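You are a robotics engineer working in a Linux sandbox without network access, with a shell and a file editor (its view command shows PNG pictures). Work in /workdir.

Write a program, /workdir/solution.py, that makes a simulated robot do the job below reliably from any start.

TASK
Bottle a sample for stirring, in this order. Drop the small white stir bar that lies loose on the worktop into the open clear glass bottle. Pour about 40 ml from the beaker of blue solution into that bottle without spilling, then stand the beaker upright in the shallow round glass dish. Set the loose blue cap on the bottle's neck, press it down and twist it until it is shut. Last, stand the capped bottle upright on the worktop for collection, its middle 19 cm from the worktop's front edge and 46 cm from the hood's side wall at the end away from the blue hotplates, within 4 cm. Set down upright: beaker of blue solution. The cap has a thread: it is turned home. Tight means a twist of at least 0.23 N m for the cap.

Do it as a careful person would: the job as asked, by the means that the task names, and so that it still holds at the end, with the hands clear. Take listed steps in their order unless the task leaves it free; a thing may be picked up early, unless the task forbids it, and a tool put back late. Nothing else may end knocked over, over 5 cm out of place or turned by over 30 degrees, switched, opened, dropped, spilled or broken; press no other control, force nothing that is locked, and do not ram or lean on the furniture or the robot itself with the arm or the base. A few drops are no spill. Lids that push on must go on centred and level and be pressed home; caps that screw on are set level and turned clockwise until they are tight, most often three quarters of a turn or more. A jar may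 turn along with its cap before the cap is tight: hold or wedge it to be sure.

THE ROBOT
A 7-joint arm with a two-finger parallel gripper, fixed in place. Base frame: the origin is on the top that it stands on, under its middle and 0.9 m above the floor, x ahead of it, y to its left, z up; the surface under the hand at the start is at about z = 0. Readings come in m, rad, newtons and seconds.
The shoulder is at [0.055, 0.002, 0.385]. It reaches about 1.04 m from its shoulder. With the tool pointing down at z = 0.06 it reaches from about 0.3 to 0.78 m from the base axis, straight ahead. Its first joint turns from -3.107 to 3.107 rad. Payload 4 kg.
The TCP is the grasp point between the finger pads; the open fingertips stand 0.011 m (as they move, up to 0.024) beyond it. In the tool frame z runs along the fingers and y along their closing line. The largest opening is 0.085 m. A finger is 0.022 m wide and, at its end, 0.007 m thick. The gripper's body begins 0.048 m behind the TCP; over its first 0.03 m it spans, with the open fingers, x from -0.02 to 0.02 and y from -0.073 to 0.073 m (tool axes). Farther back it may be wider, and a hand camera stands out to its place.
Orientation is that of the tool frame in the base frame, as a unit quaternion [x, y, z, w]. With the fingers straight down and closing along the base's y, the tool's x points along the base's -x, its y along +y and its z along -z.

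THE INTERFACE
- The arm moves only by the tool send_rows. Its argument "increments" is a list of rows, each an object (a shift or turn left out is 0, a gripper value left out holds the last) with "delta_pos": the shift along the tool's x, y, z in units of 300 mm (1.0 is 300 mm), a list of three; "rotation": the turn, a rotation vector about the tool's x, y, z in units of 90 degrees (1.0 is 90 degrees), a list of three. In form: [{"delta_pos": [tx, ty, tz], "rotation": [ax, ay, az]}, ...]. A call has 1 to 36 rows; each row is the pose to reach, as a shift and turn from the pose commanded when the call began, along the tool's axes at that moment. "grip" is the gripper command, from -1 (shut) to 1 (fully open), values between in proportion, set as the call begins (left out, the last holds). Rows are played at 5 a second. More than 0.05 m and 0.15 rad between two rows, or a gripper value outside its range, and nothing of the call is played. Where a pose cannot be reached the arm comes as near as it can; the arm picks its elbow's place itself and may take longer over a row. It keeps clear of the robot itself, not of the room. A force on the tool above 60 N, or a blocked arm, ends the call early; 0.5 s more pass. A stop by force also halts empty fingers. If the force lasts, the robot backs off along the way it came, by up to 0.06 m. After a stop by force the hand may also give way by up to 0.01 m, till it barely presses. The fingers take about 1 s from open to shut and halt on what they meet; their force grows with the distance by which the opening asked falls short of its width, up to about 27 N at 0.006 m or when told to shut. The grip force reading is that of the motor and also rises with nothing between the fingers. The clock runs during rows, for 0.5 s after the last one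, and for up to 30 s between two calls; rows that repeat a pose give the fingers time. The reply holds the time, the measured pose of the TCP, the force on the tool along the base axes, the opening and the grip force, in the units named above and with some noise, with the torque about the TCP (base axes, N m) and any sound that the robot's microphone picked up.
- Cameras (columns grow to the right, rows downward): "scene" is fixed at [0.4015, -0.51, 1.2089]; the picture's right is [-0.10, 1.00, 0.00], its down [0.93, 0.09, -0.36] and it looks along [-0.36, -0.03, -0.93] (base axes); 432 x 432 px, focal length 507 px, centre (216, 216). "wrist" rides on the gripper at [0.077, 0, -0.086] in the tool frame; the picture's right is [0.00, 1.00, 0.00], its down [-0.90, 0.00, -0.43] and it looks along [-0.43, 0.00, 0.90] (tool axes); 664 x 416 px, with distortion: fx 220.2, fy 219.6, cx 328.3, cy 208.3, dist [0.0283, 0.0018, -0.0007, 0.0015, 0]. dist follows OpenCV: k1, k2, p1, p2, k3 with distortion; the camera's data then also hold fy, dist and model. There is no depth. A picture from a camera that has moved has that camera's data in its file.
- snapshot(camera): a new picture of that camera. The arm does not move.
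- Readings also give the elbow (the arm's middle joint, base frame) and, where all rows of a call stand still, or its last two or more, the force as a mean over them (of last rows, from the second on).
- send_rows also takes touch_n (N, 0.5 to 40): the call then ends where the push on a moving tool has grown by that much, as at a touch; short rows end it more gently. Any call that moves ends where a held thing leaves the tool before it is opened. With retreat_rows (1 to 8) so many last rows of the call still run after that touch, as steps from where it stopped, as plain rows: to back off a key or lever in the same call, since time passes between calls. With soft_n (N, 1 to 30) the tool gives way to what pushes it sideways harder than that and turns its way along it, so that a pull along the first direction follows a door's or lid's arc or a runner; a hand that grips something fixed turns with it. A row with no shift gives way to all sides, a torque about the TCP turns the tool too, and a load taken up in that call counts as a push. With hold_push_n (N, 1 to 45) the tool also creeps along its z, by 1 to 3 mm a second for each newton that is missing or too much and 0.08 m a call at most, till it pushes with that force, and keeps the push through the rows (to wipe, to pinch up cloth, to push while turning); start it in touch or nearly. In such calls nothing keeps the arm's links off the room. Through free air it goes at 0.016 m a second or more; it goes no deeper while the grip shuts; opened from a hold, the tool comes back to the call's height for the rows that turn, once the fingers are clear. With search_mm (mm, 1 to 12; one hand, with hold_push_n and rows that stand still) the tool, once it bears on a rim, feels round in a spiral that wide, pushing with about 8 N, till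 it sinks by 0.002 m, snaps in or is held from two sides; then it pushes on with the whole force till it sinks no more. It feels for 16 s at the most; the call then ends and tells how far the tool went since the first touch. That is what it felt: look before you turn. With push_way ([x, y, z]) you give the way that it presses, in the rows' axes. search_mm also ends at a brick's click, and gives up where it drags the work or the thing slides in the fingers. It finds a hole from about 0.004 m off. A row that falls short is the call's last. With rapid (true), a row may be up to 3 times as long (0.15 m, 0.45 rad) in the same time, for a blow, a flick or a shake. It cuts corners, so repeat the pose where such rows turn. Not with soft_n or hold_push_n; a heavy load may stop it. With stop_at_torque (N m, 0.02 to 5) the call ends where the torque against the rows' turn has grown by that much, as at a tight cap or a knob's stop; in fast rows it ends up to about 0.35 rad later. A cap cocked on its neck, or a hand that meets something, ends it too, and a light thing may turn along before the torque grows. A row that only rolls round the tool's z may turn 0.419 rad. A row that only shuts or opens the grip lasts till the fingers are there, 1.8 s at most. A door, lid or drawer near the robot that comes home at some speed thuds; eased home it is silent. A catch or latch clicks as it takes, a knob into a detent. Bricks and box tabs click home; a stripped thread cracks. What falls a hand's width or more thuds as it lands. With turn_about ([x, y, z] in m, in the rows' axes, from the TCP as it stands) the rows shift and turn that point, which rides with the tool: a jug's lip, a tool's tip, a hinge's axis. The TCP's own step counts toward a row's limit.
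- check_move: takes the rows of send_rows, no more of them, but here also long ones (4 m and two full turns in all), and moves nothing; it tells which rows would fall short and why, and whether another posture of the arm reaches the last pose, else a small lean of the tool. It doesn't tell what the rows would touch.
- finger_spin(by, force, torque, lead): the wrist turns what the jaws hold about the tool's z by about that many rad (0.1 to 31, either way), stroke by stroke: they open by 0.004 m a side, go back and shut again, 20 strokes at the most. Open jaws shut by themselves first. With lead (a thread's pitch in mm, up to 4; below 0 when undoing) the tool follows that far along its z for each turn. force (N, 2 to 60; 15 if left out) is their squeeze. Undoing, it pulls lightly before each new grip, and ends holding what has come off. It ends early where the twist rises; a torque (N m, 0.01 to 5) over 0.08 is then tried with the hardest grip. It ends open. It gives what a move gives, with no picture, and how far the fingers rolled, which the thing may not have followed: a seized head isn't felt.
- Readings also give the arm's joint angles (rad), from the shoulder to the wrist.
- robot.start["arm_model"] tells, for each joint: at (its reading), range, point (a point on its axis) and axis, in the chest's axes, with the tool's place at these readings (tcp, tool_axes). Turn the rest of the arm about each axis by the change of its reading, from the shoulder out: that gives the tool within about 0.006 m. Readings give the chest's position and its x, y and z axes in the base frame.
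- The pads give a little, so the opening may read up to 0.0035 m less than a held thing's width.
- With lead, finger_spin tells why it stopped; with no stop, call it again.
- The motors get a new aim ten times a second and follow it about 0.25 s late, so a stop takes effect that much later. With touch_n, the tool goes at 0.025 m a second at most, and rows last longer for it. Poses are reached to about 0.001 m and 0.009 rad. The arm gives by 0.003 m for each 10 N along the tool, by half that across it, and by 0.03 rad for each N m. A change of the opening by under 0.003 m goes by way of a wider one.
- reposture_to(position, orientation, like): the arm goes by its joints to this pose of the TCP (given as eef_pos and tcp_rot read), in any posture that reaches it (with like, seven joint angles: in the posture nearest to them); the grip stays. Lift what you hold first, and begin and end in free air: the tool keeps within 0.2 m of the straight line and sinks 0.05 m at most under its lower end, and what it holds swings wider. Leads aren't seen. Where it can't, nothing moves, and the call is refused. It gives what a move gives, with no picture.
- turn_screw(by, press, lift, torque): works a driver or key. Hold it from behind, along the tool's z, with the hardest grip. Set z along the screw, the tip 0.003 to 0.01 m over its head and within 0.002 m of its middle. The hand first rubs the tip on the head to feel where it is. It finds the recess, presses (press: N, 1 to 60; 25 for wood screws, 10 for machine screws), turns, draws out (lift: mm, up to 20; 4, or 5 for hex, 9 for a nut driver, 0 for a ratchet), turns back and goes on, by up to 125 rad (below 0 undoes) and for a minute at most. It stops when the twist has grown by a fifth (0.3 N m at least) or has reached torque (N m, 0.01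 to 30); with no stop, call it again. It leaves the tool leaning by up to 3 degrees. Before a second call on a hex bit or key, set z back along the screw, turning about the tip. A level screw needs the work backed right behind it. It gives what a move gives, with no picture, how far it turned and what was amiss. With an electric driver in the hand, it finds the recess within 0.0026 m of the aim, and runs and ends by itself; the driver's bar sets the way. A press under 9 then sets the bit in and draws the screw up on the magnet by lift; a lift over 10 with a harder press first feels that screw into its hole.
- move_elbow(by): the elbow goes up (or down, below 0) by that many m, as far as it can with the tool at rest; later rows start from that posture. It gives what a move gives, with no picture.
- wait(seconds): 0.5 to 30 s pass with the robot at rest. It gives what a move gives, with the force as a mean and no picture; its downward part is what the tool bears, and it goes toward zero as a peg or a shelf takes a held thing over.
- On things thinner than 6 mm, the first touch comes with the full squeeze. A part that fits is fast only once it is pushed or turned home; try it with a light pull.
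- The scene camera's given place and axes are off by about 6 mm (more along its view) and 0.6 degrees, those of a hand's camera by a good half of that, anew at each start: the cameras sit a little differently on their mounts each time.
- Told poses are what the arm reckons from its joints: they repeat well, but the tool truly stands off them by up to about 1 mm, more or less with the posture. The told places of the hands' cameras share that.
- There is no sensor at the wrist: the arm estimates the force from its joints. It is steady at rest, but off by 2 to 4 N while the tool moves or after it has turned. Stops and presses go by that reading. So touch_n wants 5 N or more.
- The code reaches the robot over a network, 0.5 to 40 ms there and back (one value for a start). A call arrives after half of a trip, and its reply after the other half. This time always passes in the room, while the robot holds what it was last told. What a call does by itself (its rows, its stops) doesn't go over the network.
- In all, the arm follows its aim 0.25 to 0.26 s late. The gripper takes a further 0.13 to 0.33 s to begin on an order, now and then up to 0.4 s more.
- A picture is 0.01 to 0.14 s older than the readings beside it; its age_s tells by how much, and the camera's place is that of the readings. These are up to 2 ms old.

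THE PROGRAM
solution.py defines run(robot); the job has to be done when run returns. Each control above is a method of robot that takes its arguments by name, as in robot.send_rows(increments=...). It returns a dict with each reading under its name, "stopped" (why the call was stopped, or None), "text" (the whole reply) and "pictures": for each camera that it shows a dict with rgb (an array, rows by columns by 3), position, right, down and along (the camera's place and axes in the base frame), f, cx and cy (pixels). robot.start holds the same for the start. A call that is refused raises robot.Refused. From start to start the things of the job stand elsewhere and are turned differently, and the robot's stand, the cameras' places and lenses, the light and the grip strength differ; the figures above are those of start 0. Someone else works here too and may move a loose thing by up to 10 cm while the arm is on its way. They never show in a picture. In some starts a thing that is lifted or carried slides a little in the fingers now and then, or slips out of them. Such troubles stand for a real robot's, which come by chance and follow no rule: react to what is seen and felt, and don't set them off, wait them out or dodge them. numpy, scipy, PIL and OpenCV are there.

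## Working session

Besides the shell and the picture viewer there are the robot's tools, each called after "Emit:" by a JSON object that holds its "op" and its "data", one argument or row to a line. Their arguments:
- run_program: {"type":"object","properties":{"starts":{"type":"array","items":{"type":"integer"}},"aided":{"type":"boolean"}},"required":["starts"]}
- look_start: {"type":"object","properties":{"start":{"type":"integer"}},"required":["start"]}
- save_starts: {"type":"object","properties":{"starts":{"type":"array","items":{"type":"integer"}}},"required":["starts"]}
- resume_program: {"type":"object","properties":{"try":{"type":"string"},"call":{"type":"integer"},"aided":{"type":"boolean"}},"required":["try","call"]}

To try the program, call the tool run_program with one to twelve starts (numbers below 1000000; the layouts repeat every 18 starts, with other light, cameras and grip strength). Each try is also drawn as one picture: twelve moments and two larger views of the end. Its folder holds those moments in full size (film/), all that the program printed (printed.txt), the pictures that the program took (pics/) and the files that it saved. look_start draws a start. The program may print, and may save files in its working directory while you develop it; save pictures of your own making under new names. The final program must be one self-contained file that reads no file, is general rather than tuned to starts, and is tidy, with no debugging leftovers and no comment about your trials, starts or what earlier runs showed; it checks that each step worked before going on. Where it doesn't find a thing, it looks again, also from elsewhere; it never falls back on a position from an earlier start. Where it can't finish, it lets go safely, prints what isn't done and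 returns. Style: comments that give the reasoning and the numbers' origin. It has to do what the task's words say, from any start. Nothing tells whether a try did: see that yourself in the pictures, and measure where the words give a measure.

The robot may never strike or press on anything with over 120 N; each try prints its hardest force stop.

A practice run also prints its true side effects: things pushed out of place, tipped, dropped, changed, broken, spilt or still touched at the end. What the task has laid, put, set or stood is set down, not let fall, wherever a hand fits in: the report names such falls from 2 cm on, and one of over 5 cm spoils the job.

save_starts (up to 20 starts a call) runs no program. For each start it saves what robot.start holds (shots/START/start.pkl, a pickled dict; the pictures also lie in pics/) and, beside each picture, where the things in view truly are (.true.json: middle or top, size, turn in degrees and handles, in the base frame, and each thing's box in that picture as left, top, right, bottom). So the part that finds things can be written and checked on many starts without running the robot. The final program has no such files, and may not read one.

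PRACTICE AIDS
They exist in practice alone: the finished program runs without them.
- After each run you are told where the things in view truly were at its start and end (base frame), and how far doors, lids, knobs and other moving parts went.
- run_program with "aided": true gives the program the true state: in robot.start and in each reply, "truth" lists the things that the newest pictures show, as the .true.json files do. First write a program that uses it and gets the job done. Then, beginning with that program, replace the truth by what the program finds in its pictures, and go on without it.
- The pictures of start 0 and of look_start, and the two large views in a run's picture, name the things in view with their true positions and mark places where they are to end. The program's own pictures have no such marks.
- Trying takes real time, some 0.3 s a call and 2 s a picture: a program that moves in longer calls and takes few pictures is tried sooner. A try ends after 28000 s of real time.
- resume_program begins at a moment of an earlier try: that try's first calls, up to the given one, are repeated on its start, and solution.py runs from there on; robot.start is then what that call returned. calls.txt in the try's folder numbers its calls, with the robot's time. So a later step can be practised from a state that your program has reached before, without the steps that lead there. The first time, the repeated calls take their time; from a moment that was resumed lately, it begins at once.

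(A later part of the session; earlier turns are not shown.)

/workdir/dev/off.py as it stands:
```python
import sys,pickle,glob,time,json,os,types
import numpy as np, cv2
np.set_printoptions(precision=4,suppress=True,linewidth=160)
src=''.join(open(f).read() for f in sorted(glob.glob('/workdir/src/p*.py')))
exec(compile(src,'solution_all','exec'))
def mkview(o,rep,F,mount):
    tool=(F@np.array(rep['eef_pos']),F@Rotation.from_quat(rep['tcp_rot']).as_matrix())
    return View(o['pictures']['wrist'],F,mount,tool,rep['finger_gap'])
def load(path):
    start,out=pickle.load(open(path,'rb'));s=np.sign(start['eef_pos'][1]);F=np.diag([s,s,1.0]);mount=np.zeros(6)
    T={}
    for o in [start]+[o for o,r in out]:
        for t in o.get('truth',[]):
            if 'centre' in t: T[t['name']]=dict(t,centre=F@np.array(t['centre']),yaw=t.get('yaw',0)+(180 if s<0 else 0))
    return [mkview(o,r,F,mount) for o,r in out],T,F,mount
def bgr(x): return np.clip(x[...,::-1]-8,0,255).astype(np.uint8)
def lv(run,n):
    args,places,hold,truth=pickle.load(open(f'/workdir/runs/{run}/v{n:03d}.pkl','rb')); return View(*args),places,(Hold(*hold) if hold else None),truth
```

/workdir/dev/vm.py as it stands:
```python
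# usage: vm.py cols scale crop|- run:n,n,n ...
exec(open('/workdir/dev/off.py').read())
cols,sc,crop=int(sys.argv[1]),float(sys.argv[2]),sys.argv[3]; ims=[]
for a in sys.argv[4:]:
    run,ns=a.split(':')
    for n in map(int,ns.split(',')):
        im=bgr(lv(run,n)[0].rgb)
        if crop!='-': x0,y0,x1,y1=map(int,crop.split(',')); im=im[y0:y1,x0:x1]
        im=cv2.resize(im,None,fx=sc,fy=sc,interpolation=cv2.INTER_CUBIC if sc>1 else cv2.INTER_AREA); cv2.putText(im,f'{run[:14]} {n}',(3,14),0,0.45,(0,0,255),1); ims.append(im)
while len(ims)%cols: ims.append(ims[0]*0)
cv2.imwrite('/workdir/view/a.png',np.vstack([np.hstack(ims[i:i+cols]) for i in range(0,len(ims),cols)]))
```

Emit:
{"op": "run_program", "data": {
  "starts": [200,201,202,203,204,205,206,207,208,209,210,211],
  "aided": false
}}

```text
start 200: the program ran to its end; ended at 448 s after 244 calls; force stops 0; side effects: none; picture: runs/043_start200/film.png
truly, at the start (base frame, m): long stir bar middle [0.031, 0.253, 0.005], turned 60.0 degrees; sample bottle middle [0.007, 0.481, 0.068], turned -127.0 degrees; beaker of blue solution middle [0.001, 0.674, 0.038], turned -105.0 degrees; glass dish middle [0.059, 0.806, 0.007], turned 95.0 degrees; hood worktop front top [0.015, 0.36, 0.0], turned -90.0 degrees; test tube middle [0.458, 0.358, 0.079], turned 107.0 degrees; test tube middle [0.458, 0.419, 0.079], turned 119.0 degrees; test tube middle [0.454, 0.449, 0.079], turned 158.0 degrees; test tube middle [0.488, 0.328, 0.079], turned 144.0 degrees; test tube middle [0.49, 0.388, 0.079], turned 108.0 degrees; test tube middle [0.454, 0.479, 0.079], turned 158.0 degrees; measuring cylinder middle [0.47, 0.22, 0.125], turned -90.0 degrees; bottle cap middle [0.45, 0.565, 0.127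], turned -104.0 degrees; test tube middle [0.49, 0.449, 0.079], turned 120.0 degrees; small funnel middle [0.33, 0.33, 0.048], turned -90.0 degrees; conical flask middle [0.21, 0.33, 0.073], turned -90.0 degrees
truly, at the end (base frame, m): sample bottle middle [0.019, 0.554, 0.068], turned 37.0 degrees; beaker of blue solution middle [0.058, 0.806, 0.042], turned -121.0 degrees; glass dish middle [0.059, 0.806, 0.007], turned 95.0 degrees; hood worktop front top [0.015, 0.36, 0.0], turned -90.0 degrees; cap middle [0.019, 0.554, 0.129], turned -5.0 degrees; teaspoon middle [0.18, 0.7, 0.007], turned -85.0 degrees; conical flask middle [0.21, 0.33, 0.073], turned -90.0 degrees; jar lid middle [0.31, 0.725, 0.09], turned -90.0 degrees; digital scale tare button middle [0.174, 0.815, 0.019], slid to -0.0 (shut 0.0, open 0.002); sponge middle [0.325, 0.585, 0.016]; salt jar middle [0.31, 0.725, 0.047], turned -90.0 degrees; cork ring middle [0.335, 0.47, 0.015], turned -90.0 degrees; small funnel middle [0.33, 0.33, 0.048], turned -90.0 degrees; lab beaker middle [0.21, 0.21, 0.048], turned -50.0 degrees; digital scale middle [0.26, 0.87, 0.009], turned -90.0 degrees
truly, parts that move: water valve turns from 0 (shut) to 180 (open) degrees: 0 at the start, 0 to 0 on the way, 0 at the end; digital scale tare button slides from 0 (shut) to 2 (open) mm: -0 at the start, -0 to -0 on the way, -0 at the end; hood fan switch turns from -11 (shut) to 11 (open) degrees: 11 at the start, 11 to 11 on the way, 11 at the end; hood light switch turns from -11 (shut) to 11 (open) degrees: 11 at the start, 11 to 11 on the way, 11 at the end; dial turns from 0 (shut) to 355 (open) degrees: 0 at the start, 0 to 0 on the way, 0 at the end; nitrogen valve turns from 0 (shut) to 180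 (open) degrees: 0 at the start, 0 to 0 on the way, 0 at the end
Next: drop the stir bar into the bottle.
Next: pour 40 ml into the bottle.
Next: stand the beaker in the dish.
Next: set the cap on the bottle.
Next: tighten the cap.
Next: stand the bottle at its place.
Next: see that bottle and bar are at rest.
Done, with 41 ml poured.
clock 439.8 looks 56 real 1634 cpu 52

start 201: the program ran to its end; ended at 562 s after 312 calls; force stops 0; side effects: none; picture: runs/043_start201/film.png
truly, at the start (base frame, m): long stir bar middle [0.136, 0.348, 0.005], turned -163.0 degrees; sample bottle middle [0.021, 0.503, 0.068], turned -109.0 degrees; beaker of blue solution middle [-0.077, 0.494, 0.038], turned 111.0 degrees; glass dish middle [0.007, 0.87, 0.007], turned 126.0 degrees; hood worktop front top [0.015, 0.41, 0.0], turned -90.0 degrees; conical flask middle [0.21, 0.38, 0.073], turned -90.0 degrees; lab beaker middle [0.21, 0.26, 0.048], turned -50.0 degrees
truly, at the end (base frame, m): sample bottle middle [0.022, 0.604, 0.068], turned 81.0 degrees; beaker of blue solution middle [0.007, 0.87, 0.042], turned -55.0 degrees; glass dish middle [0.007, 0.87, 0.007], turned 126.0 degrees; hood worktop front top [0.015, 0.41, 0.0], turned -90.0 degrees; cap middle [0.022, 0.604, 0.129], turned 27.0 degrees; teaspoon middle [0.18, 0.75, 0.007], turned -85.0 degrees; conical flask middle [0.21, 0.38, 0.073], turned -90.0 degrees; jar lid middle [0.31, 0.775, 0.09], turned -90.0 degrees; digital scale tare button middle [0.174, 0.865, 0.019], slid to -0.0 (shut 0.0, open 0.002); sponge middle [0.325, 0.635, 0.016]; salt jar middle [0.31, 0.775, 0.047], turned -90.0 degrees; cork ring middle [0.335, 0.52, 0.015], turned -90.0 degrees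; small funnel middle [0.33, 0.38, 0.048], turned -90.0 degrees; lab beaker middle [0.21, 0.26, 0.048], turned -50.0 degrees; bottle cap middle [0.45, 0.615, 0.127], turned -104.0 degrees; digital scale middle [0.26, 0.92, 0.009], turned -90.0 degrees
truly, parts that move: water valve turns from 0 (shut) to 180 (open) degrees: 0 at the start, 0 to 0 on the way, 0 at the end; digital scale tare button slides from 0 (shut) to 2 (open) mm: -0 at the start, -0 to -0 on the way, -0 at the end; hood fan switch turns from -11 (shut) to 11 (open) degrees: 11 at the start, 11 to 11 on the way, 11 at the end; hood light switch turns from -11 (shut) to 11 (open) degrees: 11 at the start, 11 to 11 on the way, 11 at the end; dial turns from 0 (shut) to 355 (open) degrees: 0 at the start, 0 to 0 on the way, 0 at the end; nitrogen valve turns from 0 (shut) to 180 (open) degrees: 0 at the start, 0 to 0 on the way, 0 at the end
Next: drop the stir bar into the bottle.
Next: pour 40 ml into the bottle.
Next: stand the beaker in the dish.
Next: set the cap on the bottle.
Next: tighten the cap.
Next: stand the bottle at its place.
Next: see that bottle and bar are at rest.
Done, with 41 ml poured.
clock 553.2 looks 68 real 1142 cpu 47

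start 202: the program ran to its end; ended at 482 s after 267 calls; force stops 0; side effects: none; picture: runs/043_start202/film.png
truly, at the start (base frame, m): long stir bar middle [-0.01, 0.355, 0.005], turned -154.0 degrees; sample bottle middle [0.022, 0.483, 0.068], turned 29.0 degrees; beaker of blue solution middle [0.055, 0.814, 0.038], turned -81.0 degrees; glass dish middle [-0.061, 0.796, 0.007], turned 148.0 degrees; hood worktop front top [0.015, 0.41, 0.0], turned -90.0 degrees; conical flask middle [0.21, 0.38, 0.073], turned -90.0 degrees; small funnel middle [0.33, 0.38, 0.048], turned -90.0 degrees; test tube middle [0.458, 0.408, 0.079], turned 107.0 degrees; lab beaker middle [0.21, 0.26, 0.048], turned -50.0 degrees; test tube middle [0.458, 0.469, 0.079], turned 119.0 degrees; test tube middle [0.454, 0.499, 0.079], turned 158.0 degrees; bottle cap middle [0.45, 0.615, 0.127], turned -104.0 degrees; test tube middle [0.454, 0.529, 0.079], turned 158.0 degrees; test tube middle [0.488, 0.378, 0.079], turned 144.0 degrees; measuring cylinder middle [0.47, 0.27, 0.125], turned -90.0 degrees; test tube middle [0.49, 0.438, 0.079], turned 108.0 degrees
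truly, at the end (base frame, m): sample bottle middle [0.023, 0.605, 0.068], turned -123.0 degrees; beaker of blue solution middle [-0.061, 0.796, 0.042], turned -121.0 degrees; glass dish middle [-0.061, 0.796, 0.007], turned 148.0 degrees; hood worktop front top [0.015, 0.41, 0.0], turned -90.0 degrees; cap middle [0.023, 0.605, 0.129], turned 46.0 degrees; teaspoon middle [0.18, 0.75, 0.007], turned -85.0 degrees; conical flask middle [0.21, 0.38, 0.073], turned -90.0 degrees; digital scale tare button middle [0.174, 0.865, 0.019], slid to -0.0 (shut 0.0, open 0.002); sponge middle [0.325, 0.635, 0.016]; salt jar middle [0.31, 0.775, 0.047], turned -90.0 degrees; cork ring middle [0.335, 0.52, 0.015], turned -90.0 degrees; small funnel middle [0.33, 0.38, 0.048], turned -90.0 degrees; lab beaker middle [0.21, 0.26, 0.048], turned -50.0 degrees; bottle cap middle [0.45, 0.615, 0.127], turned -104.0 degrees; digital scale middle [0.26, 0.92, 0.009], turned -90.0 degrees
truly, parts that move: water valve turns from 0 (shut) to 180 (open) degrees: 0 at the start, 0 to 0 on the way, 0 at the end; digital scale tare button slides from 0 (shut) to 2 (open) mm: -0 at the start, -0 to -0 on the way, -0 at the end; hood fan switch turns from -11 (shut) to 11 (open) degrees: 11 at the start, 11 to 11 on the way, 11 at the end; hood light switch turns from -11 (shut) to 11 (open) degrees: 11 at the start, 11 to 11 on the way, 11 at the end; dial turns from 0 (shut) to 355 (open) degrees: 0 at the start, 0 to 0 on the way, 0 at the end; nitrogen valve turns from 0 (shut) to 180 (open) degrees: 0 at the start, 0 to 0 on the way, 0 at the end
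Next: drop the stir bar into the bottle.
Next: pour 40 ml into the bottle.
Next: stand the beaker in the dish.
Next: set the cap on the bottle.
Next: tighten the cap.
Next: stand the bottle at its place.
Next: see that bottle and bar are at rest.
Done, with 41 ml poured.
clock 473.5 looks 58 real 1675 cpu 43

start 203: the program ran to its end; ended at 415 s after 235 calls; force stops 0; side effects: none; picture: runs/043_start203/film.png
truly, at the start (base frame, m): long stir bar middle [0.039, -0.286, 0.005], turned -37.0 degrees; sample bottle middle [0.009, -0.49, 0.068], turned 158.0 degrees; beaker of blue solution middle [-0.097, -0.801, 0.038], turned 88.0 degrees; glass dish middle [0.03, -0.797, 0.007], turned 43.0 degrees; hood worktop front top [-0.015, -0.41, 0.0], turned 90.0 degrees
truly, at the end (base frame, m): sample bottle middle [-0.02, -0.602, 0.068], turned -57.0 degrees; beaker of blue solution middle [0.029, -0.798, 0.042], turned 30.0 degrees; glass dish middle [0.03, -0.797, 0.007], turned 43.0 degrees; hood worktop front top [-0.015, -0.41, 0.0], turned 90.0 degrees; cap middle [-0.02, -0.602, 0.129], turned 163.0 degrees; teaspoon middle [-0.18, -0.75, 0.007], turned 95.0 degrees; conical flask middle [-0.21, -0.38, 0.073], turned 90.0 degrees; jar lid middle [-0.31, -0.775, 0.09], turned 90.0 degrees; digital scale tare button middle [-0.174, -0.865, 0.019], slid to -0.0 (shut 0.0, open 0.002); sponge middle [-0.325, -0.635, 0.016]; salt jar middle [-0.31, -0.775, 0.047], turned 90.0 degrees; cork ring middle [-0.335, -0.52, 0.015], turned 90.0 degrees; small funnel middle [-0.33, -0.38, 0.048], turned 90.0 degrees; lab beaker middle [-0.21, -0.26, 0.048], turned 130.0 degrees; bottle cap middle [-0.45, -0.615, 0.127], turned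 76.0 degrees; digital scale middle [-0.26, -0.92, 0.009], turned 90.0 degrees
truly, parts that move: water valve turns from 0 (shut) to 180 (open) degrees: 0 at the start, 0 to 0 on the way, 0 at the end; digital scale tare button slides from 0 (shut) to 2 (open) mm: -0 at the start, -0 to -0 on the way, -0 at the end; hood fan switch turns from -11 (shut) to 11 (open) degrees: 11 at the start, 11 to 11 on the way, 11 at the end; hood light switch turns from -11 (shut) to 11 (open) degrees: 11 at the start, 11 to 11 on the way, 11 at the end; dial turns from 0 (shut) to 355 (open) degrees: 0 at the start, 0 to 0 on the way, 0 at the end; nitrogen valve turns from 0 (shut) to 180 (open) degrees: 0 at the start, 0 to 0 on the way, 0 at the end
Next: drop the stir bar into the bottle.
Next: pour 40 ml into the bottle.
Next: stand the beaker in the dish.
Next: set the cap on the bottle.
Next: tighten the cap.
Next: stand the bottle at its place.
Next: see that bottle and bar are at rest.
Done, with 40 ml poured.
clock 407.1 looks 62 real 1304 cpu 47

start 204: the program ran to its end; ended at 487 s after 248 calls; force stops 0; side effects: none; picture: runs/043_start204/film.png
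truly, at the start (base frame, m): long stir bar middle [-0.037, 0.408, 0.005], turned 81.0 degrees; sample bottle middle [0.031, 0.496, 0.068], turned 170.0 degrees; beaker of blue solution middle [0.058, 0.72, 0.038], turned -73.0 degrees; glass dish middle [-0.041, 0.772, 0.007], turned 178.0 degrees; hood worktop front top [0.015, 0.41, 0.0], turned -90.0 degrees; conical flask middle [0.21, 0.38, 0.073], turned -90.0 degrees; lab beaker middle [0.21, 0.26, 0.048], turned -50.0 degrees; small funnel middle [0.33, 0.38, 0.048], turned -90.0 degrees; test tube middle [0.458, 0.408, 0.079], turned 107.0 degrees; test tube middle [0.458, 0.469, 0.079], turned 119.0 degrees; test tube middle [0.454, 0.499, 0.079], turned 158.0 degrees; cork ring middle [0.335, 0.52, 0.015], turned -90.0 degrees; test tube middle [0.454, 0.529, 0.079], turned 158.0 degrees; test tube middle [0.488, 0.378, 0.079], turned 144.0 degrees; test tube middle [0.49, 0.438, 0.079], turned 108.0 degrees; measuring cylinder middle [0.47, 0.27, 0.125], turned -90.0 degrees
truly, at the end (base frame, m): sample bottle middle [0.02, 0.605, 0.068], turned 127.0 degrees; beaker of blue solution middle [-0.042, 0.772, 0.042], turned -38.0 degrees; glass dish middle [-0.041, 0.772, 0.007], turned 178.0 degrees; hood worktop front top [0.015, 0.41, 0.0], turned -90.0 degrees; cap middle [0.02, 0.605, 0.129], turned 155.0 degrees; teaspoon middle [0.18, 0.75, 0.007], turned -85.0 degrees; conical flask middle [0.21, 0.38, 0.073], turned -90.0 degrees; jar lid middle [0.31, 0.775, 0.09], turned -90.0 degrees; digital scale tare button middle [0.174, 0.865, 0.019], slid to -0.0 (shut 0.0, open 0.002); sponge middle [0.325, 0.635, 0.016]; salt jar middle [0.31, 0.775, 0.047], turned -90.0 degrees; cork ring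 middle [0.335, 0.52, 0.015], turned -90.0 degrees; small funnel middle [0.33, 0.38, 0.048], turned -90.0 degrees; lab beaker middle [0.21, 0.26, 0.048], turned -50.0 degrees; digital scale middle [0.26, 0.92, 0.009], turned -90.0 degrees
truly, parts that move: water valve turns from 0 (shut) to 180 (open) degrees: 0 at the start, 0 to 0 on the way, 0 at the end; digital scale tare button slides from 0 (shut) to 2 (open) mm: -0 at the start, -0 to -0 on the way, -0 at the end; hood fan switch turns from -11 (shut) to 11 (open) degrees: 11 at the start, 11 to 11 on the way, 11 at the end; hood light switch turns from -11 (shut) to 11 (open) degrees: 11 at the start, 11 to 11 on the way, 11 at the end; dial turns from 0 (shut) to 355 (open) degrees: 0 at the start, 0 to 0 on the way, 0 at the end; nitrogen valve turns from 0 (shut) to 180 (open) degrees: 0 at the start, 0 to 0 on the way, 0 at the end
Next: drop the stir bar into the bottle.
Next: pour 40 ml into the bottle.
Next: stand the beaker in the dish.
Next: set the cap on the bottle.
Next: tighten the cap.
Next: stand the bottle at its place.
Next: see that bottle and bar are at rest.
Done, with 38 ml poured.
clock 479.3 looks 58 real 1470 cpu 54

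start 205: the program ran to its end; ended at 481 s after 256 calls; force stops 0; side effects: none; picture: runs/043_start205/film.png
truly, at the start (base frame, m): long stir bar middle [-0.101, 0.559, 0.005], turned -75.0 degrees; sample bottle middle [0.032, 0.562, 0.068], turned -82.0 degrees; beaker of blue solution middle [0.002, 0.781, 0.038], turned 143.0 degrees; glass dish middle [-0.047, 0.899, 0.007], turned -145.0 degrees; hood worktop front top [0.015, 0.46, 0.0], turned -90.0 degrees; measuring cylinder middle [0.47, 0.32, 0.125], turned -90.0 degrees; test tube middle [0.458, 0.458, 0.079], turned 107.0 degrees; lab beaker middle [0.21, 0.31, 0.048], turned -50.0 degrees; test tube middle [0.488, 0.428, 0.079], turned 144.0 degrees; conical flask middle [0.21, 0.43, 0.073], turned -90.0 degrees; beaker of water middle [0.21, 0.2, 0.048], turned -90.0 degrees; kitchen tongs middle [0.35, 0.224, 0.015], turned -90.0 degrees; foam lid middle [0.45, 0.12, 0.091], turned -90.0 degrees; small funnel middle [0.33, 0.43, 0.048], turned -90.0 degrees; test tube middle [0.49, 0.488, 0.079], turned 108.0 degrees; digital probe thermometer middle [0.402, 0.311, 0.007], turned -90.0 degrees
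truly, at the end (base frame, m): sample bottle middle [0.021, 0.654, 0.068], turned 60.0 degrees; beaker of blue solution middle [-0.046, 0.9, 0.042], turned -87.0 degrees; glass dish middle [-0.047, 0.899, 0.007], turned -145.0 degrees; hood worktop front top [0.015, 0.46, 0.0], turned -90.0 degrees; cap middle [0.021, 0.654, 0.129], turned -20.0 degrees; teaspoon middle [0.18, 0.8, 0.007], turned -85.0 degrees; conical flask middle [0.21, 0.43, 0.073], turned -90.0 degrees; jar lid middle [0.31, 0.825, 0.09], turned -90.0 degrees; digital scale tare button middle [0.174, 0.915, 0.019], slid to -0.0 (shut 0.0, open 0.002); sponge middle [0.325, 0.685, 0.016]; salt jar middle [0.31, 0.825, 0.047], turned -90.0 degrees; cork ring middle [0.335, 0.57, 0.015], turned -90.0 degrees; lab beaker middle [0.21, 0.31, 0.048], turned -50.0 degrees; bottle cap middle [0.45, 0.665, 0.127], turned -104.0 degrees; digital scale middle [0.26, 0.97, 0.009], turned -90.0 degrees
truly, parts that move: water valve turns from 0 (shut) to 180 (open) degrees: 0 at the start, 0 to 0 on the way, 0 at the end; digital scale tare button slides from 0 (shut) to 2 (open) mm: -0 at the start, -0 to -0 on the way, -0 at the end; nitrogen valve turns from 0 (shut) to 180 (open) degrees: 0 at the start, 0 to 0 on the way, 0 at the end
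Next: drop the stir bar into the bottle.
Next: pour 40 ml into the bottle.
Next: stand the beaker in the dish.
Next: set the cap on the bottle.
Next: tighten the cap.
Next: stand the bottle at its place.
Next: see that bottle and bar are at rest.
Done, with 42 ml poured.
clock 473.3 looks 65 real 1313 cpu 69

start 206: the program ran to its end; ended at 423 s after 224 calls; force stops 0; side effects: none; picture: runs/043_start206/film.png
truly, at the start (base frame, m): long stir bar middle [0.0, 0.289, 0.005], turned -51.0 degrees; sample bottle middle [0.031, 0.51, 0.068], turned -71.0 degrees; beaker of blue solution middle [-0.046, 0.715, 0.038], turned 78.0 degrees; glass dish middle [0.057, 0.827, 0.007], turned 14.0 degrees; hood worktop front top [0.015, 0.41, 0.0], turned -90.0 degrees
truly, at the end (base frame, m): sample bottle middle [0.02, 0.605, 0.068], turned 65.0 degrees; beaker of blue solution middle [0.055, 0.829, 0.042], turned -60.0 degrees; glass dish middle [0.057, 0.827, 0.007], turned 14.0 degrees; hood worktop front top [0.015, 0.41, 0.0], turned -90.0 degrees; cap middle [0.02, 0.605, 0.129], turned -26.0 degrees; teaspoon middle [0.18, 0.75, 0.007], turned -85.0 degrees; conical flask middle [0.21, 0.38, 0.073], turned -90.0 degrees; jar lid middle [0.31, 0.775, 0.09], turned -90.0 degrees; digital scale tare button middle [0.174, 0.865, 0.019], slid to -0.0 (shut 0.0, open 0.002); sponge middle [0.325, 0.635, 0.016]; cork ring middle [0.335, 0.52, 0.015], turned -90.0 degrees; small funnel middle [0.33, 0.38, 0.048], turned -90.0 degrees; lab beaker middle [0.21, 0.26, 0.048], turned -50.0 degrees; digital scale middle [0.26, 0.92, 0.009], turned -90.0 degrees
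truly, parts that move: water valve turns from 0 (shut) to 180 (open) degrees: 0 at the start, 0 to 0 on the way, 0 at the end; digital scale tare button slides from 0 (shut) to 2 (open) mm: -0 at the start, -0 to -0 on the way, -0 at the end; hood fan switch turns from -11 (shut) to 11 (open) degrees: 11 at the start, 11 to 11 on the way, 11 at the end; dial turns from 0 (shut) to 355 (open) degrees: 0 at the start, 0 to 0 on the way, 0 at the end; nitrogen valve turns from 0 (shut) to 180 (open) degrees: 0 at the start, 0 to 0 on the way, 0 at the end; hood light switch turns from -11 (shut) to 11 (open) degrees: 11 at the start, 11 to 11 on the way, 11 at the end
Next: drop the stir bar into the bottle.
Next: pour 40 ml into the bottle.
Next: stand the beaker in the dish.
Next: set the cap on the bottle.
Next: tighten the cap.
Next: stand the bottle at its place.
Next: see that bottle and bar are at rest.
Done, with 40 ml poured.
clock 414.9 looks 53 real 948 cpu 55

start 207: the simulator could not run this start; take another

start 208: the program ran to its end; ended at 403 s after 223 calls; force stops 0; side effects: none; picture: runs/043_start208/film.png
truly, at the start (base frame, m): long stir bar middle [-0.025, 0.327, 0.005], turned 109.0 degrees; sample bottle middle [-0.013, 0.495, 0.068], turned -111.0 degrees; beaker of blue solution middle [0.129, 0.615, 0.038], turned -22.0 degrees; glass dish middle [0.078, 0.809, 0.007], turned -161.0 degrees; hood worktop front top [0.015, 0.41, 0.0], turned -90.0 degrees; conical flask middle [0.21, 0.38, 0.073], turned -90.0 degrees; lab beaker middle [0.21, 0.26, 0.048], turned -50.0 degrees; small funnel middle [0.33, 0.38, 0.048], turned -90.0 degrees; test tube middle [0.458, 0.408, 0.079], turned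 107.0 degrees; test tube middle [0.458, 0.468, 0.079], turned 119.0 degrees; test tube middle [0.454, 0.499, 0.079], turned 158.0 degrees; cork ring middle [0.335, 0.52, 0.015], turned -90.0 degrees; test tube middle [0.454, 0.529, 0.079], turned 158.0 degrees; bottle cap middle [0.45, 0.615, 0.127], turned -104.0 degrees; test tube middle [0.488, 0.378, 0.079], turned 144.0 degrees; measuring cylinder middle [0.47, 0.27, 0.125], turned -90.0 degrees
truly, at the end (base frame, m): sample bottle middle [0.022, 0.605, 0.068], turned 4.0 degrees; beaker of blue solution middle [0.078, 0.81, 0.042], turned -29.0 degrees; glass dish middle [0.078, 0.809, 0.007], turned -161.0 degrees; hood worktop front top [0.015, 0.41, 0.0], turned -90.0 degrees; cap middle [0.022, 0.605, 0.129], turned -47.0 degrees; teaspoon middle [0.18, 0.75, 0.007], turned -85.0 degrees; conical flask middle [0.21, 0.38, 0.073], turned -90.0 degrees; jar lid middle [0.31, 0.775, 0.09], turned -90.0 degrees; digital scale tare button middle [0.174, 0.865, 0.019], slid to -0.0 (shut 0.0, open 0.002); sponge middle [0.325, 0.635, 0.016]; salt jar middle [0.31, 0.775, 0.047], turned -90.0 degrees; cork ring middle [0.335, 0.52, 0.015], turned -90.0 degrees; small funnel middle [0.33, 0.38, 0.048], turned -90.0 degrees; lab beaker middle [0.21, 0.26, 0.048], turned -50.0 degrees; digital scale middle [0.26, 0.92, 0.009], turned -90.0 degrees
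truly, parts that move: water valve turns from 0 (shut) to 180 (open) degrees: 0 at the start, 0 to 0 on the way, 0 at the end; digital scale tare button slides from 0 (shut) to 2 (open) mm: -0 at the start, -0 to -0 on the way, -0 at the end; hood fan switch turns from -11 (shut) to 11 (open) degrees: 11 at the start, 11 to 11 on the way, 11 at the end; hood light switch turns from -11 (shut) to 11 (open) degrees: 11 at the start, 11 to 11 on the way, 11 at the end; dial turns from 0 (shut) to 355 (open) degrees: 0 at the start, 0 to 0 on the way, 0 at the end; nitrogen valve turns from 0 (shut) to 180 (open) degrees: 0 at the start, 0 to 0 on the way, 0 at the end
Next: drop the stir bar into the bottle.
Next: pour 40 ml into the bottle.
Next: stand the beaker in the dish.
Next: set the cap on the bottle.
Next: tighten the cap.
Next: stand the bottle at its place.
Next: see that bottle and bar are at rest.
Done, with 44 ml poured.
clock 395.2 looks 54 real 1454 cpu 43

start 209: the program ran to its end; ended at 387 s after 202 calls; force stops 0; side effects: none; picture: runs/043_start209/film.png
truly, at the start (base frame, m): long stir bar middle [0.08, -0.426, 0.005], turned 13.0 degrees; sample bottle middle [-0.007, -0.512, 0.068], turned -163.0 degrees; beaker of blue solution middle [0.079, -0.707, 0.038], turned -174.0 degrees; glass dish middle [-0.036, -0.869, 0.007], turned 95.0 degrees; hood worktop front top [-0.015, -0.41, 0.0], turned 90.0 degrees; conical flask middle [-0.21, -0.38, 0.073], turned 90.0 degrees; lab beaker middle [-0.21, -0.26, 0.048], turned 130.0 degrees
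truly, at the end (base frame, m): sample bottle middle [-0.022, -0.604, 0.068], turned -40.0 degrees; beaker of blue solution middle [-0.034, -0.869, 0.042], turned 120.0 degrees; glass dish middle [-0.036, -0.869, 0.007], turned 95.0 degrees; hood worktop front top [-0.015, -0.41, 0.0], turned 90.0 degrees; cap middle [-0.022, -0.604, 0.129], turned 171.0 degrees; teaspoon middle [-0.18, -0.75, 0.007], turned 95.0 degrees; conical flask middle [-0.21, -0.38, 0.073], turned 90.0 degrees; jar lid middle [-0.31, -0.775, 0.09], turned 90.0 degrees; digital scale tare button middle [-0.174, -0.865, 0.019], slid to -0.0 (shut 0.0, open 0.002); sponge middle [-0.325, -0.635, 0.016]; salt jar middle [-0.31, -0.775, 0.047], turned 90.0 degrees; small funnel middle [-0.33, -0.38, 0.048], turned 90.0 degrees; lab beaker middle [-0.21, -0.26, 0.048], turned 130.0 degrees; bottle cap middle [-0.45, -0.615, 0.127], turned 76.0 degrees; digital scale middle [-0.26, -0.92, 0.009], turned 90.0 degrees
truly, parts that move: water valve turns from 0 (shut) to 180 (open) degrees: 0 at the start, 0 to 0 on the way, 0 at the end; digital scale tare button slides from 0 (shut) to 2 (open) mm: -0 at the start, -0 to -0 on the way, -0 at the end; hood fan switch turns from -11 (shut) to 11 (open) degrees: 11 at the start, 11 to 11 on the way, 11 at the end; hood light switch turns from -11 (shut) to 11 (open) degrees: 11 at the start, 11 to 11 on the way, 11 at the end; dial turns from 0 (shut) to 355 (open) degrees: 0 at the start, 0 to 0 on the way, 0 at the end; nitrogen valve turns from 0 (shut) to 180 (open) degrees: 0 at the start, 0 to 0 on the way, 0 at the end
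Next: drop the stir bar into the bottle.
Next: pour 40 ml into the bottle.
Next: stand the beaker in the dish.
Next: set the cap on the bottle.
Next: tighten the cap.
Next: stand the bottle at its place.
Next: see that bottle and bar are at rest.
Done, with 42 ml poured.
clock 378.6 looks 48 real 833 cpu 42

start 210: the program ran to its end; ended at 460 s after 256 calls; force stops 0; side effects: none; picture: runs/043_start210/film.png
truly, at the start (base frame, m): long stir bar middle [0.091, -0.365, 0.005], turned 3.0 degrees; sample bottle middle [0.013, -0.538, 0.068], turned 111.0 degrees; beaker of blue solution middle [0.076, -0.695, 0.038], turned -34.0 degrees; glass dish middle [0.073, -0.817, 0.009], turned 50.0 degrees; hood worktop front top [-0.015, -0.41, 0.0], turned 90.0 degrees; conical flask middle [-0.21, -0.38, 0.073], turned 90.0 degrees; lab beaker middle [-0.21, -0.26, 0.048], turned 130.0 degrees; cap middle [-0.01, -0.62, 0.013], turned 90.0 degrees; small funnel middle [-0.33, -0.38, 0.048], turned 90.0 degrees
truly, at the end (base frame, m): sample bottle middle [-0.021, -0.604, 0.068], turned -53.0 degrees; beaker of blue solution middle [0.073, -0.817, 0.043], turned 55.0 degrees; glass dish middle [0.073, -0.817, 0.008], turned 50.0 degrees; hood worktop front top [-0.015, -0.41, 0.0], turned 90.0 degrees; cap middle [-0.021, -0.604, 0.129], turned -146.0 degrees; teaspoon middle [-0.18, -0.75, 0.007], turned 95.0 degrees; conical flask middle [-0.21, -0.38, 0.073], turned 90.0 degrees; jar lid middle [-0.31, -0.775, 0.09], turned 90.0 degrees; digital scale tare button middle [-0.174, -0.865, 0.019], slid to -0.0 (shut 0.0, open 0.002); sponge middle [-0.325, -0.635, 0.016]; salt jar middle [-0.31, -0.775, 0.047], turned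 90.0 degrees; cork ring middle [-0.335, -0.52, 0.015], turned 90.0 degrees; small funnel middle [-0.33, -0.38, 0.048], turned 90.0 degrees; lab beaker middle [-0.21, -0.26, 0.048], turned 130.0 degrees; bottle cap middle [-0.45, -0.615, 0.127], turned 76.0 degrees; digital scale middle [-0.26, -0.92, 0.009], turned 90.0 degrees
truly, parts that move: water valve turns from 0 (shut) to 180 (open) degrees: 0 at the start, 0 to 0 on the way, 0 at the end; digital scale tare button slides from 0 (shut) to 2 (open) mm: -0 at the start, -0 to -0 on the way, -0 at the end; hood fan switch turns from -11 (shut) to 11 (open) degrees: 11 at the start, 11 to 11 on the way, 11 at the end; dial turns from 0 (shut) to 355 (open) degrees: 0 at the start, 0 to 0 on the way, 0 at the end; nitrogen valve turns from 0 (shut) to 180 (open) degrees: 0 at the start, 0 to 0 on the way, 0 at the end; hood light switch turns from -11 (shut) to 11 (open) degrees: 11 at the start, 11 to 11 on the way, 11 at the end
Next: drop the stir bar into the bottle.
Trouble: the bar does not show in the bottle.
Next: pour 40 ml into the bottle.
Next: stand the beaker in the dish.
Next: set the cap on the bottle.
Next: tighten the cap.
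Next: stand the bottle at its place.
Next: see that bottle and bar are at rest.
Done, with 41 ml poured.
clock 451.8 looks 69 real 965 cpu 59

start 211: the program ran to its end; ended at 478 s after 250 calls; force stops 0; side effects: none; picture: runs/043_start211/film.png
truly, at the start (base frame, m): long stir bar middle [0.111, 0.312, 0.005], turned 54.0 degrees; sample bottle middle [0.021, 0.515, 0.068], turned -106.0 degrees; beaker of blue solution middle [0.045, 0.415, 0.038], turned 41.0 degrees; glass dish middle [0.017, 0.859, 0.007], turned 74.0 degrees; hood worktop front top [0.015, 0.41, 0.0], turned -90.0 degrees; conical flask middle [0.21, 0.38, 0.073], turned -90.0 degrees
truly, at the end (base frame, m): sample bottle middle [0.02, 0.606, 0.068], turned 67.0 degrees; beaker of blue solution middle [0.016, 0.858, 0.042], turned -61.0 degrees; glass dish middle [0.017, 0.859, 0.007], turned 74.0 degrees; hood worktop front top [0.015, 0.41, 0.0], turned -90.0 degrees; cap middle [0.02, 0.606, 0.129], turned 10.0 degrees; teaspoon middle [0.18, 0.75, 0.007], turned -85.0 degrees; conical flask middle [0.21, 0.38, 0.073], turned -90.0 degrees; jar lid middle [0.31, 0.775, 0.09], turned -90.0 degrees; digital scale tare button middle [0.174, 0.865, 0.019], slid to -0.0 (shut 0.0, open 0.002); lab beaker middle [0.21, 0.26, 0.048], turned -50.0 degrees; digital scale middle [0.26, 0.92, 0.009], turned -90.0 degrees
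truly, parts that move: water valve turns from 0 (shut) to 180 (open) degrees: 0 at the start, 0 to 0 on the way, 0 at the end; digital scale tare button slides from 0 (shut) to 2 (open) mm: -0 at the start, -0 to -0 on the way, -0 at the end; hood fan switch turns from -11 (shut) to 11 (open) degrees: 11 at the start, 11 to 11 on the way, 11 at the end; hood light switch turns from -11 (shut) to 11 (open) degrees: 11 at the start, 11 to 11 on the way, 11 at the end; dial turns from 0 (shut) to 355 (open) degrees: 0 at the start, 0 to 0 on the way, 0 at the end; nitrogen valve turns from 0 (shut) to 180 (open) degrees: 0 at the start, 0 to 0 on the way, 0 at the end
Next: drop the stir bar into the bottle.
Next: pour 40 ml into the bottle.
Next: stand the beaker in the dish.
Next: set the cap on the bottle.
Next: tighten the cap.
Next: stand the bottle at its place.
Next: see that bottle and bar are at rest.
Done, with 42 ml poured.
clock 469.4 looks 61 real 1006 cpu 72
```

View /workdir/runs/043_start210/film.png

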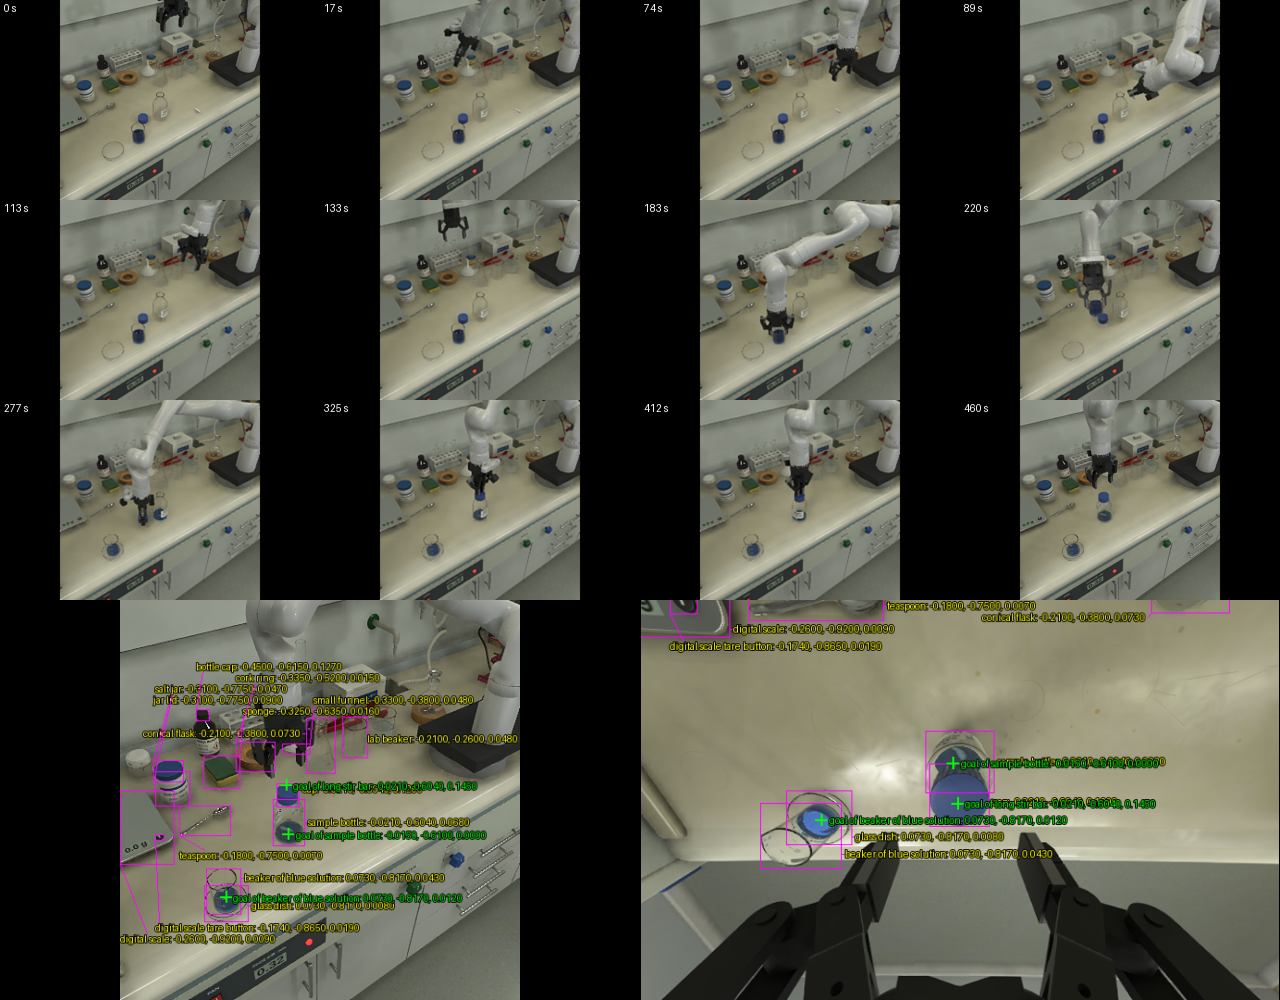

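```bash
cd /workdir && for r in runs/043_*; do echo -n "${r#runs/}: "; grep -E "END stroke" $r/log.txt | awk '{if($3=="None")printf "- "; else printf "%s/%s/%s ", $4,$6,$10}'; echo; echo -n "    gauge: "; grep "END gauge" $r/log.txt | awk '{printf "%s ",$3}'; echo -n " seeks: "; grep "CALL seek" $r/log.txt | awk '{printf "%s ",$3}'; echo -n " rest: "; grep "END contents_rest" $r/log.txt | awk '{printf "%s ",$3}'; echo; done; ls runs/043_start210 | head -20; cat runs/043_start210/printed.txt | tail -5
```

```text
043_start200: - 2.00/0.02/2.0 2.10/0.01/3.9 0.80/0.46/4.6 - - 0.00/0.32/5.1 
    gauge: 77.9 79.0 37.2  seeks:  rest: True 
043_start201: 1.80/-0.00/1.8 1.90/-0.07/3.7 1.10/0.28/4.9 0.00/0.32/4.9 0.30/0.26/4.8 0.30/0.28/4.9 - 0.20/0.42/4.9 
    gauge: 77.3 79.0 36.5  seeks: ['cap'] ['beaker'] ['capped']  rest: True 
043_start202: - - 1.60/-0.11/1.6 1.80/0.01/3.7 - 1.20/0.40/5.2 - - -0.10/0.47/4.9 
    gauge: 77.7 78.0 36.6  seeks:  rest: True 
043_start203: 1.90/0.08/1.9 2.10/0.08/4.0 1.10/0.70/4.9 -0.20/0.57/4.8 
    gauge: 74.9 78.1 35.2  seeks: ['capped']  rest: False False True 
043_start204: 1.80/-0.03/1.8 1.80/0.13/2.5 1.00/0.17/3.4 0.20/0.47/3.7 -0.10/0.27/3.6 
    gauge: 79.3 79.5 41.2  seeks:  rest: False False True 
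043_start205: 2.10/0.17/2.1 2.00/0.14/4.0 0.90/0.36/4.9 0.20/0.35/5.2 
    gauge: 77.2 78.1 35.4  seeks: ['beaker'] ['capped']  rest: False True 
043_start206: 2.00/0.08/2.0 1.80/-0.04/4.0 1.10/0.42/4.8 0.50/0.40/5.2 
    gauge: 78.6 79.2 38.6  seeks: ['beaker']  rest: True 
043_start208: 1.70/-0.09/1.7 1.90/0.14/3.8 3.20/0.34/6.7 0.30/0.31/4.8 -0.20/0.51/4.5 
    gauge: 79.1 76.4 35.1  seeks: ['capped']  rest: True 
043_start209: 1.90/-0.01/1.9 1.90/0.03/3.5 1.00/0.36/4.7 0.10/0.32/4.9 
    gauge: 76.7 78.0 34.6  seeks:  rest: True 
043_start210: 1.80/0.15/1.8 2.20/0.16/3.9 1.00/0.50/4.6 0.00/0.32/4.9 
    gauge: 77.5 78.3 36.6  seeks: ['beaker']  rest: True 
043_start211: 2.00/0.13/2.0 3.10/0.16/4.2 1.00/0.37/3.9 0.10/0.45/4.1 
    gauge: 79.4 78.7 37.8  seeks: ['beaker'] ['dish'] ['capped']  rest: True 
calls.txt
film
film.png
log.txt
pics
printed.txt
solution.py
v001.pkl
v002.pkl
v003.pkl
v004.pkl
v005.pkl
v006.pkl
v007.pkl
v008.pkl
v009.pkl
v010.pkl
v011.pkl
v012.pkl
v013.pkl
Next: tighten the cap.
Next: stand the bottle at its place.
Next: see that bottle and bar are at rest.
Done, with 41 ml poured.
clock 451.8 looks 69 real 965 cpu 59
```

```bash
cd /workdir && cat dev/measure2.py | head -40; grep -n -B12 -A14 "CALL seek" runs/043_start211/log.txt | sed 's/ q \[.*//' | cut -c1-150 | grep -E "LOOK|CALL|END|>>" | head -70
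```

```text
exec(open('/workdir/dev/measure.py').read().split('import sys\nfor n')[0])
def calib(V,T,m):
    names=['sample bottle','beaker of blue solution','glass dish']
    X=np.array([[*T[k]['centre'][:2],T[k]['foot_top_z'][1]+0.001,r] for k,r in zip(names,(0.017,0.027,0.043))]); X0=X.copy()
    for band in (0.007,0.003,0.002):
        obs=[(v,j)+trace(v,X[j,:3],X[j,3],(0.003,0.002,0.001)[j],band) for v in V for j in range(3)]; obs=[o for o in obs if o[2] is not None]
        def res(x):
            Y=x[6:].reshape(3,4); out=[x[:3]/0.003,x[3:6]/0.006,(Y-X0).ravel()/0.02]
            for v,j,rays,_ in obs:
                p=v.onto(rays,Y[j,:3],mount=x[:6]); out.append((np.linalg.norm(p-Y[j,:3],axis=1)-Y[j,3])/0.0005)
            return np.concatenate(out)
        s=optimize.least_squares(res,np.r_[m,X.ravel()],loss='soft_l1',x_scale=0.001); m[:]=s.x[:6]; X=s.x[6:].reshape(3,4)
    return X
def blue(v): return np.log(v.rgb[...,2]/v.rgb[...,0])
def outline(v,c,thr):
    b=blue(v); b=b-np.median(b[:200,200:460]); M=(b>thr).astype(np.uint8); n,lab=cv2.connectedComponents(M); u=v.project(c).round().astype(int)
    if not(0<=u[0]<664 and 0<=u[1]<416) or lab[u[1],u[0]]==0: return None
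    M=cv2.resize(b*cv2.dilate((lab==lab[u[1],u[0]]).astype(np.uint8),np.ones((3,3))),None,fx=4,fy=4,interpolation=cv2.INTER_LINEAR)>thr
    C=max(cv2.findContours(M.astype(np.uint8),cv2.RETR_EXTERNAL,cv2.CHAIN_APPROX_NONE)[0],key=len)[::4,0]/4-0.375
    ok=v.open[C[:,1].round().astype(int).clip(0,415),C[:,0].round().astype(int).clip(0,663)]>0
    return v.rays(C[ok]) if ok.mean()>0.9 else None, np.median(b[lab==lab[u[1],u[0]]])
def sil(v,rays,xy,r,z0,z1):
    a=v.onto(rays,UP*z0)[:,:2]-xy; b=v.onto(rays,UP*z1)[:,:2]-xy; d=b-a; t=np.clip(-(a*d).sum(1)/(d*d).sum(1),0,1)
    return np.linalg.norm(a+t[:,None]*d,axis=1)-r
if __name__=='__main__':
  for n in (5,14,15,3,7,12):
    V,T,F,m=load(f'/workdir/runs/007_start{n}/survey.pkl'); X=calib(V,T,m)
    for name,z1,thr in (('cap',0.026,0.35),('beaker of blue solution',0.043,0.45)):
        c=T[name]['centre']; O=[(v,outline(v,at(c,z1*0.8),thr)) for v in V]; O=[(v,o) for v,o in O if o and o[0] is not None]
        s=optimize.least_squares(lambda x:np.concatenate([sil(v,o[0],x[:2],*x[2:]) for v,o in O])/0.0005,[c[0],c[1],0.024,0.002,z1],loss='cauchy',x_scale=0.001)
        print(n,name[:6],(s.x[:2]-c[:2])*1000,s.x[2:]*1000,np.median(np.abs(s.fun))*0.5,np.round([o[1] for v,o in O],2))
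98-CALL plan []
99-END plan cost 0.0032 0.0s
103-CALL feel_down [6, 0.012]
105-END feel_down 0.0005000000000000004 0.0s
106-CALL release []
109-END release  0.0s
110:CALL seek ['beaker']
113-LOOK 21
115-LOOK 22
117-LOOK 23
118-END seek  0.7s
119-CALL approach ['beaker']
120-CALL plan []
121-END plan cost 0.0000 2.0s
181-END feel_down 0.0023801492299251464 0.0s
182-CALL release []
185-END release  0.0s
186-CALL undisturbed ['beaker']
187-LOOK 34
188-END undisturbed True 0.3s
189-CALL undisturbed ['dish']
190-LOOK 35
191:CALL seek ['dish']
194-LOOK 36
196-LOOK 37
198-LOOK 38
199-END seek  0.5s
201-END undisturbed True 0.9s
202->> Next: set the cap on the bottle.
203-CALL approach ['cap']
204-CALL plan []
205-END plan cost 0.0000 0.2s
367-END stroke sunk 0.10 twist 0.45 turns 0.47 drawn 4.1 0.1s
368->> Next: stand the bottle at its place.
369-CALL approach ['capped']
370-CALL plan []
371-END plan cost 0.0000 1.0s
376-CALL undisturbed ['capped']
377-LOOK 50
378:CALL seek ['capped']
381-LOOK 51
383-LOOK 52
385-LOOK 53
386-END seek  0.3s
387-END undisturbed False 0.6s
388-CALL plan []
389-END plan cost 0.0000 0.1s
392-CALL undisturbed ['capped']
```

```bash
cd /workdir && grep -E "LOOK|>>|CALL (bring|approach)|sight" runs/043_start210/log.txt | sed -n 10,40p | cut -c1-150; cat dev/tbarw.py
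```

```text
LOOK 10
LOOK 11
LOOK 12
>> Next: drop the stir bar into the bottle.
CALL approach ['bar']
LOOK 13
LOOK 14
CALL sight ['bar']
END sight ([-0.0917, 0.3655, 0.007], 1.0) 0.3s
CALL bring ['bottle']
LOOK 15
LOOK 16
LOOK 17
LOOK 18
LOOK 19
LOOK 20
LOOK 21
>> Trouble: the bar does not show in the bottle.
LOOK 22
LOOK 23
LOOK 24
LOOK 25
LOOK 26
LOOK 27
LOOK 28
LOOK 29
LOOK 30
LOOK 31
LOOK 32
LOOK 33
>> Next: pour 40 ml into the bottle.
import pickle,glob,sys,numpy as np
sys.path.insert(0,'/workdir')
for run in sys.argv[1:]:
    out=[]
    for f in sorted(glob.glob(f'/workdir/runs/{run}/v*.pkl')):
        args,places,hold,T=pickle.load(open(f,'rb'))
        b,o=T.get('long stir bar'),T.get('sample bottle')
        if b and o and np.hypot(*(np.array(b['centre'])-o['centre'])[:2])<0.04 and b['centre'][2]<0.05:
            d=(np.array(b['centre'])-o['centre'])[:2]; a=np.radians(o['yaw']); d=np.array([[np.cos(a),np.sin(a)],[-np.sin(a),np.cos(a)]])@d
            s='(%d,%d,%d;%d)'%(round(1000*d[0]),round(1000*d[1]),round(1000*b['centre'][2]),(b['yaw']-o['yaw'])%180)
            out.append(f[-7:-4].lstrip('0')+s)
    print(run,' '.join(out[-14:]))
```

```bash
cd /workdir && python3 dev/vm.py 3 2 230,60,440,260 043_start210:16,17,18,19,20,21
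```

```text
(no output)
```

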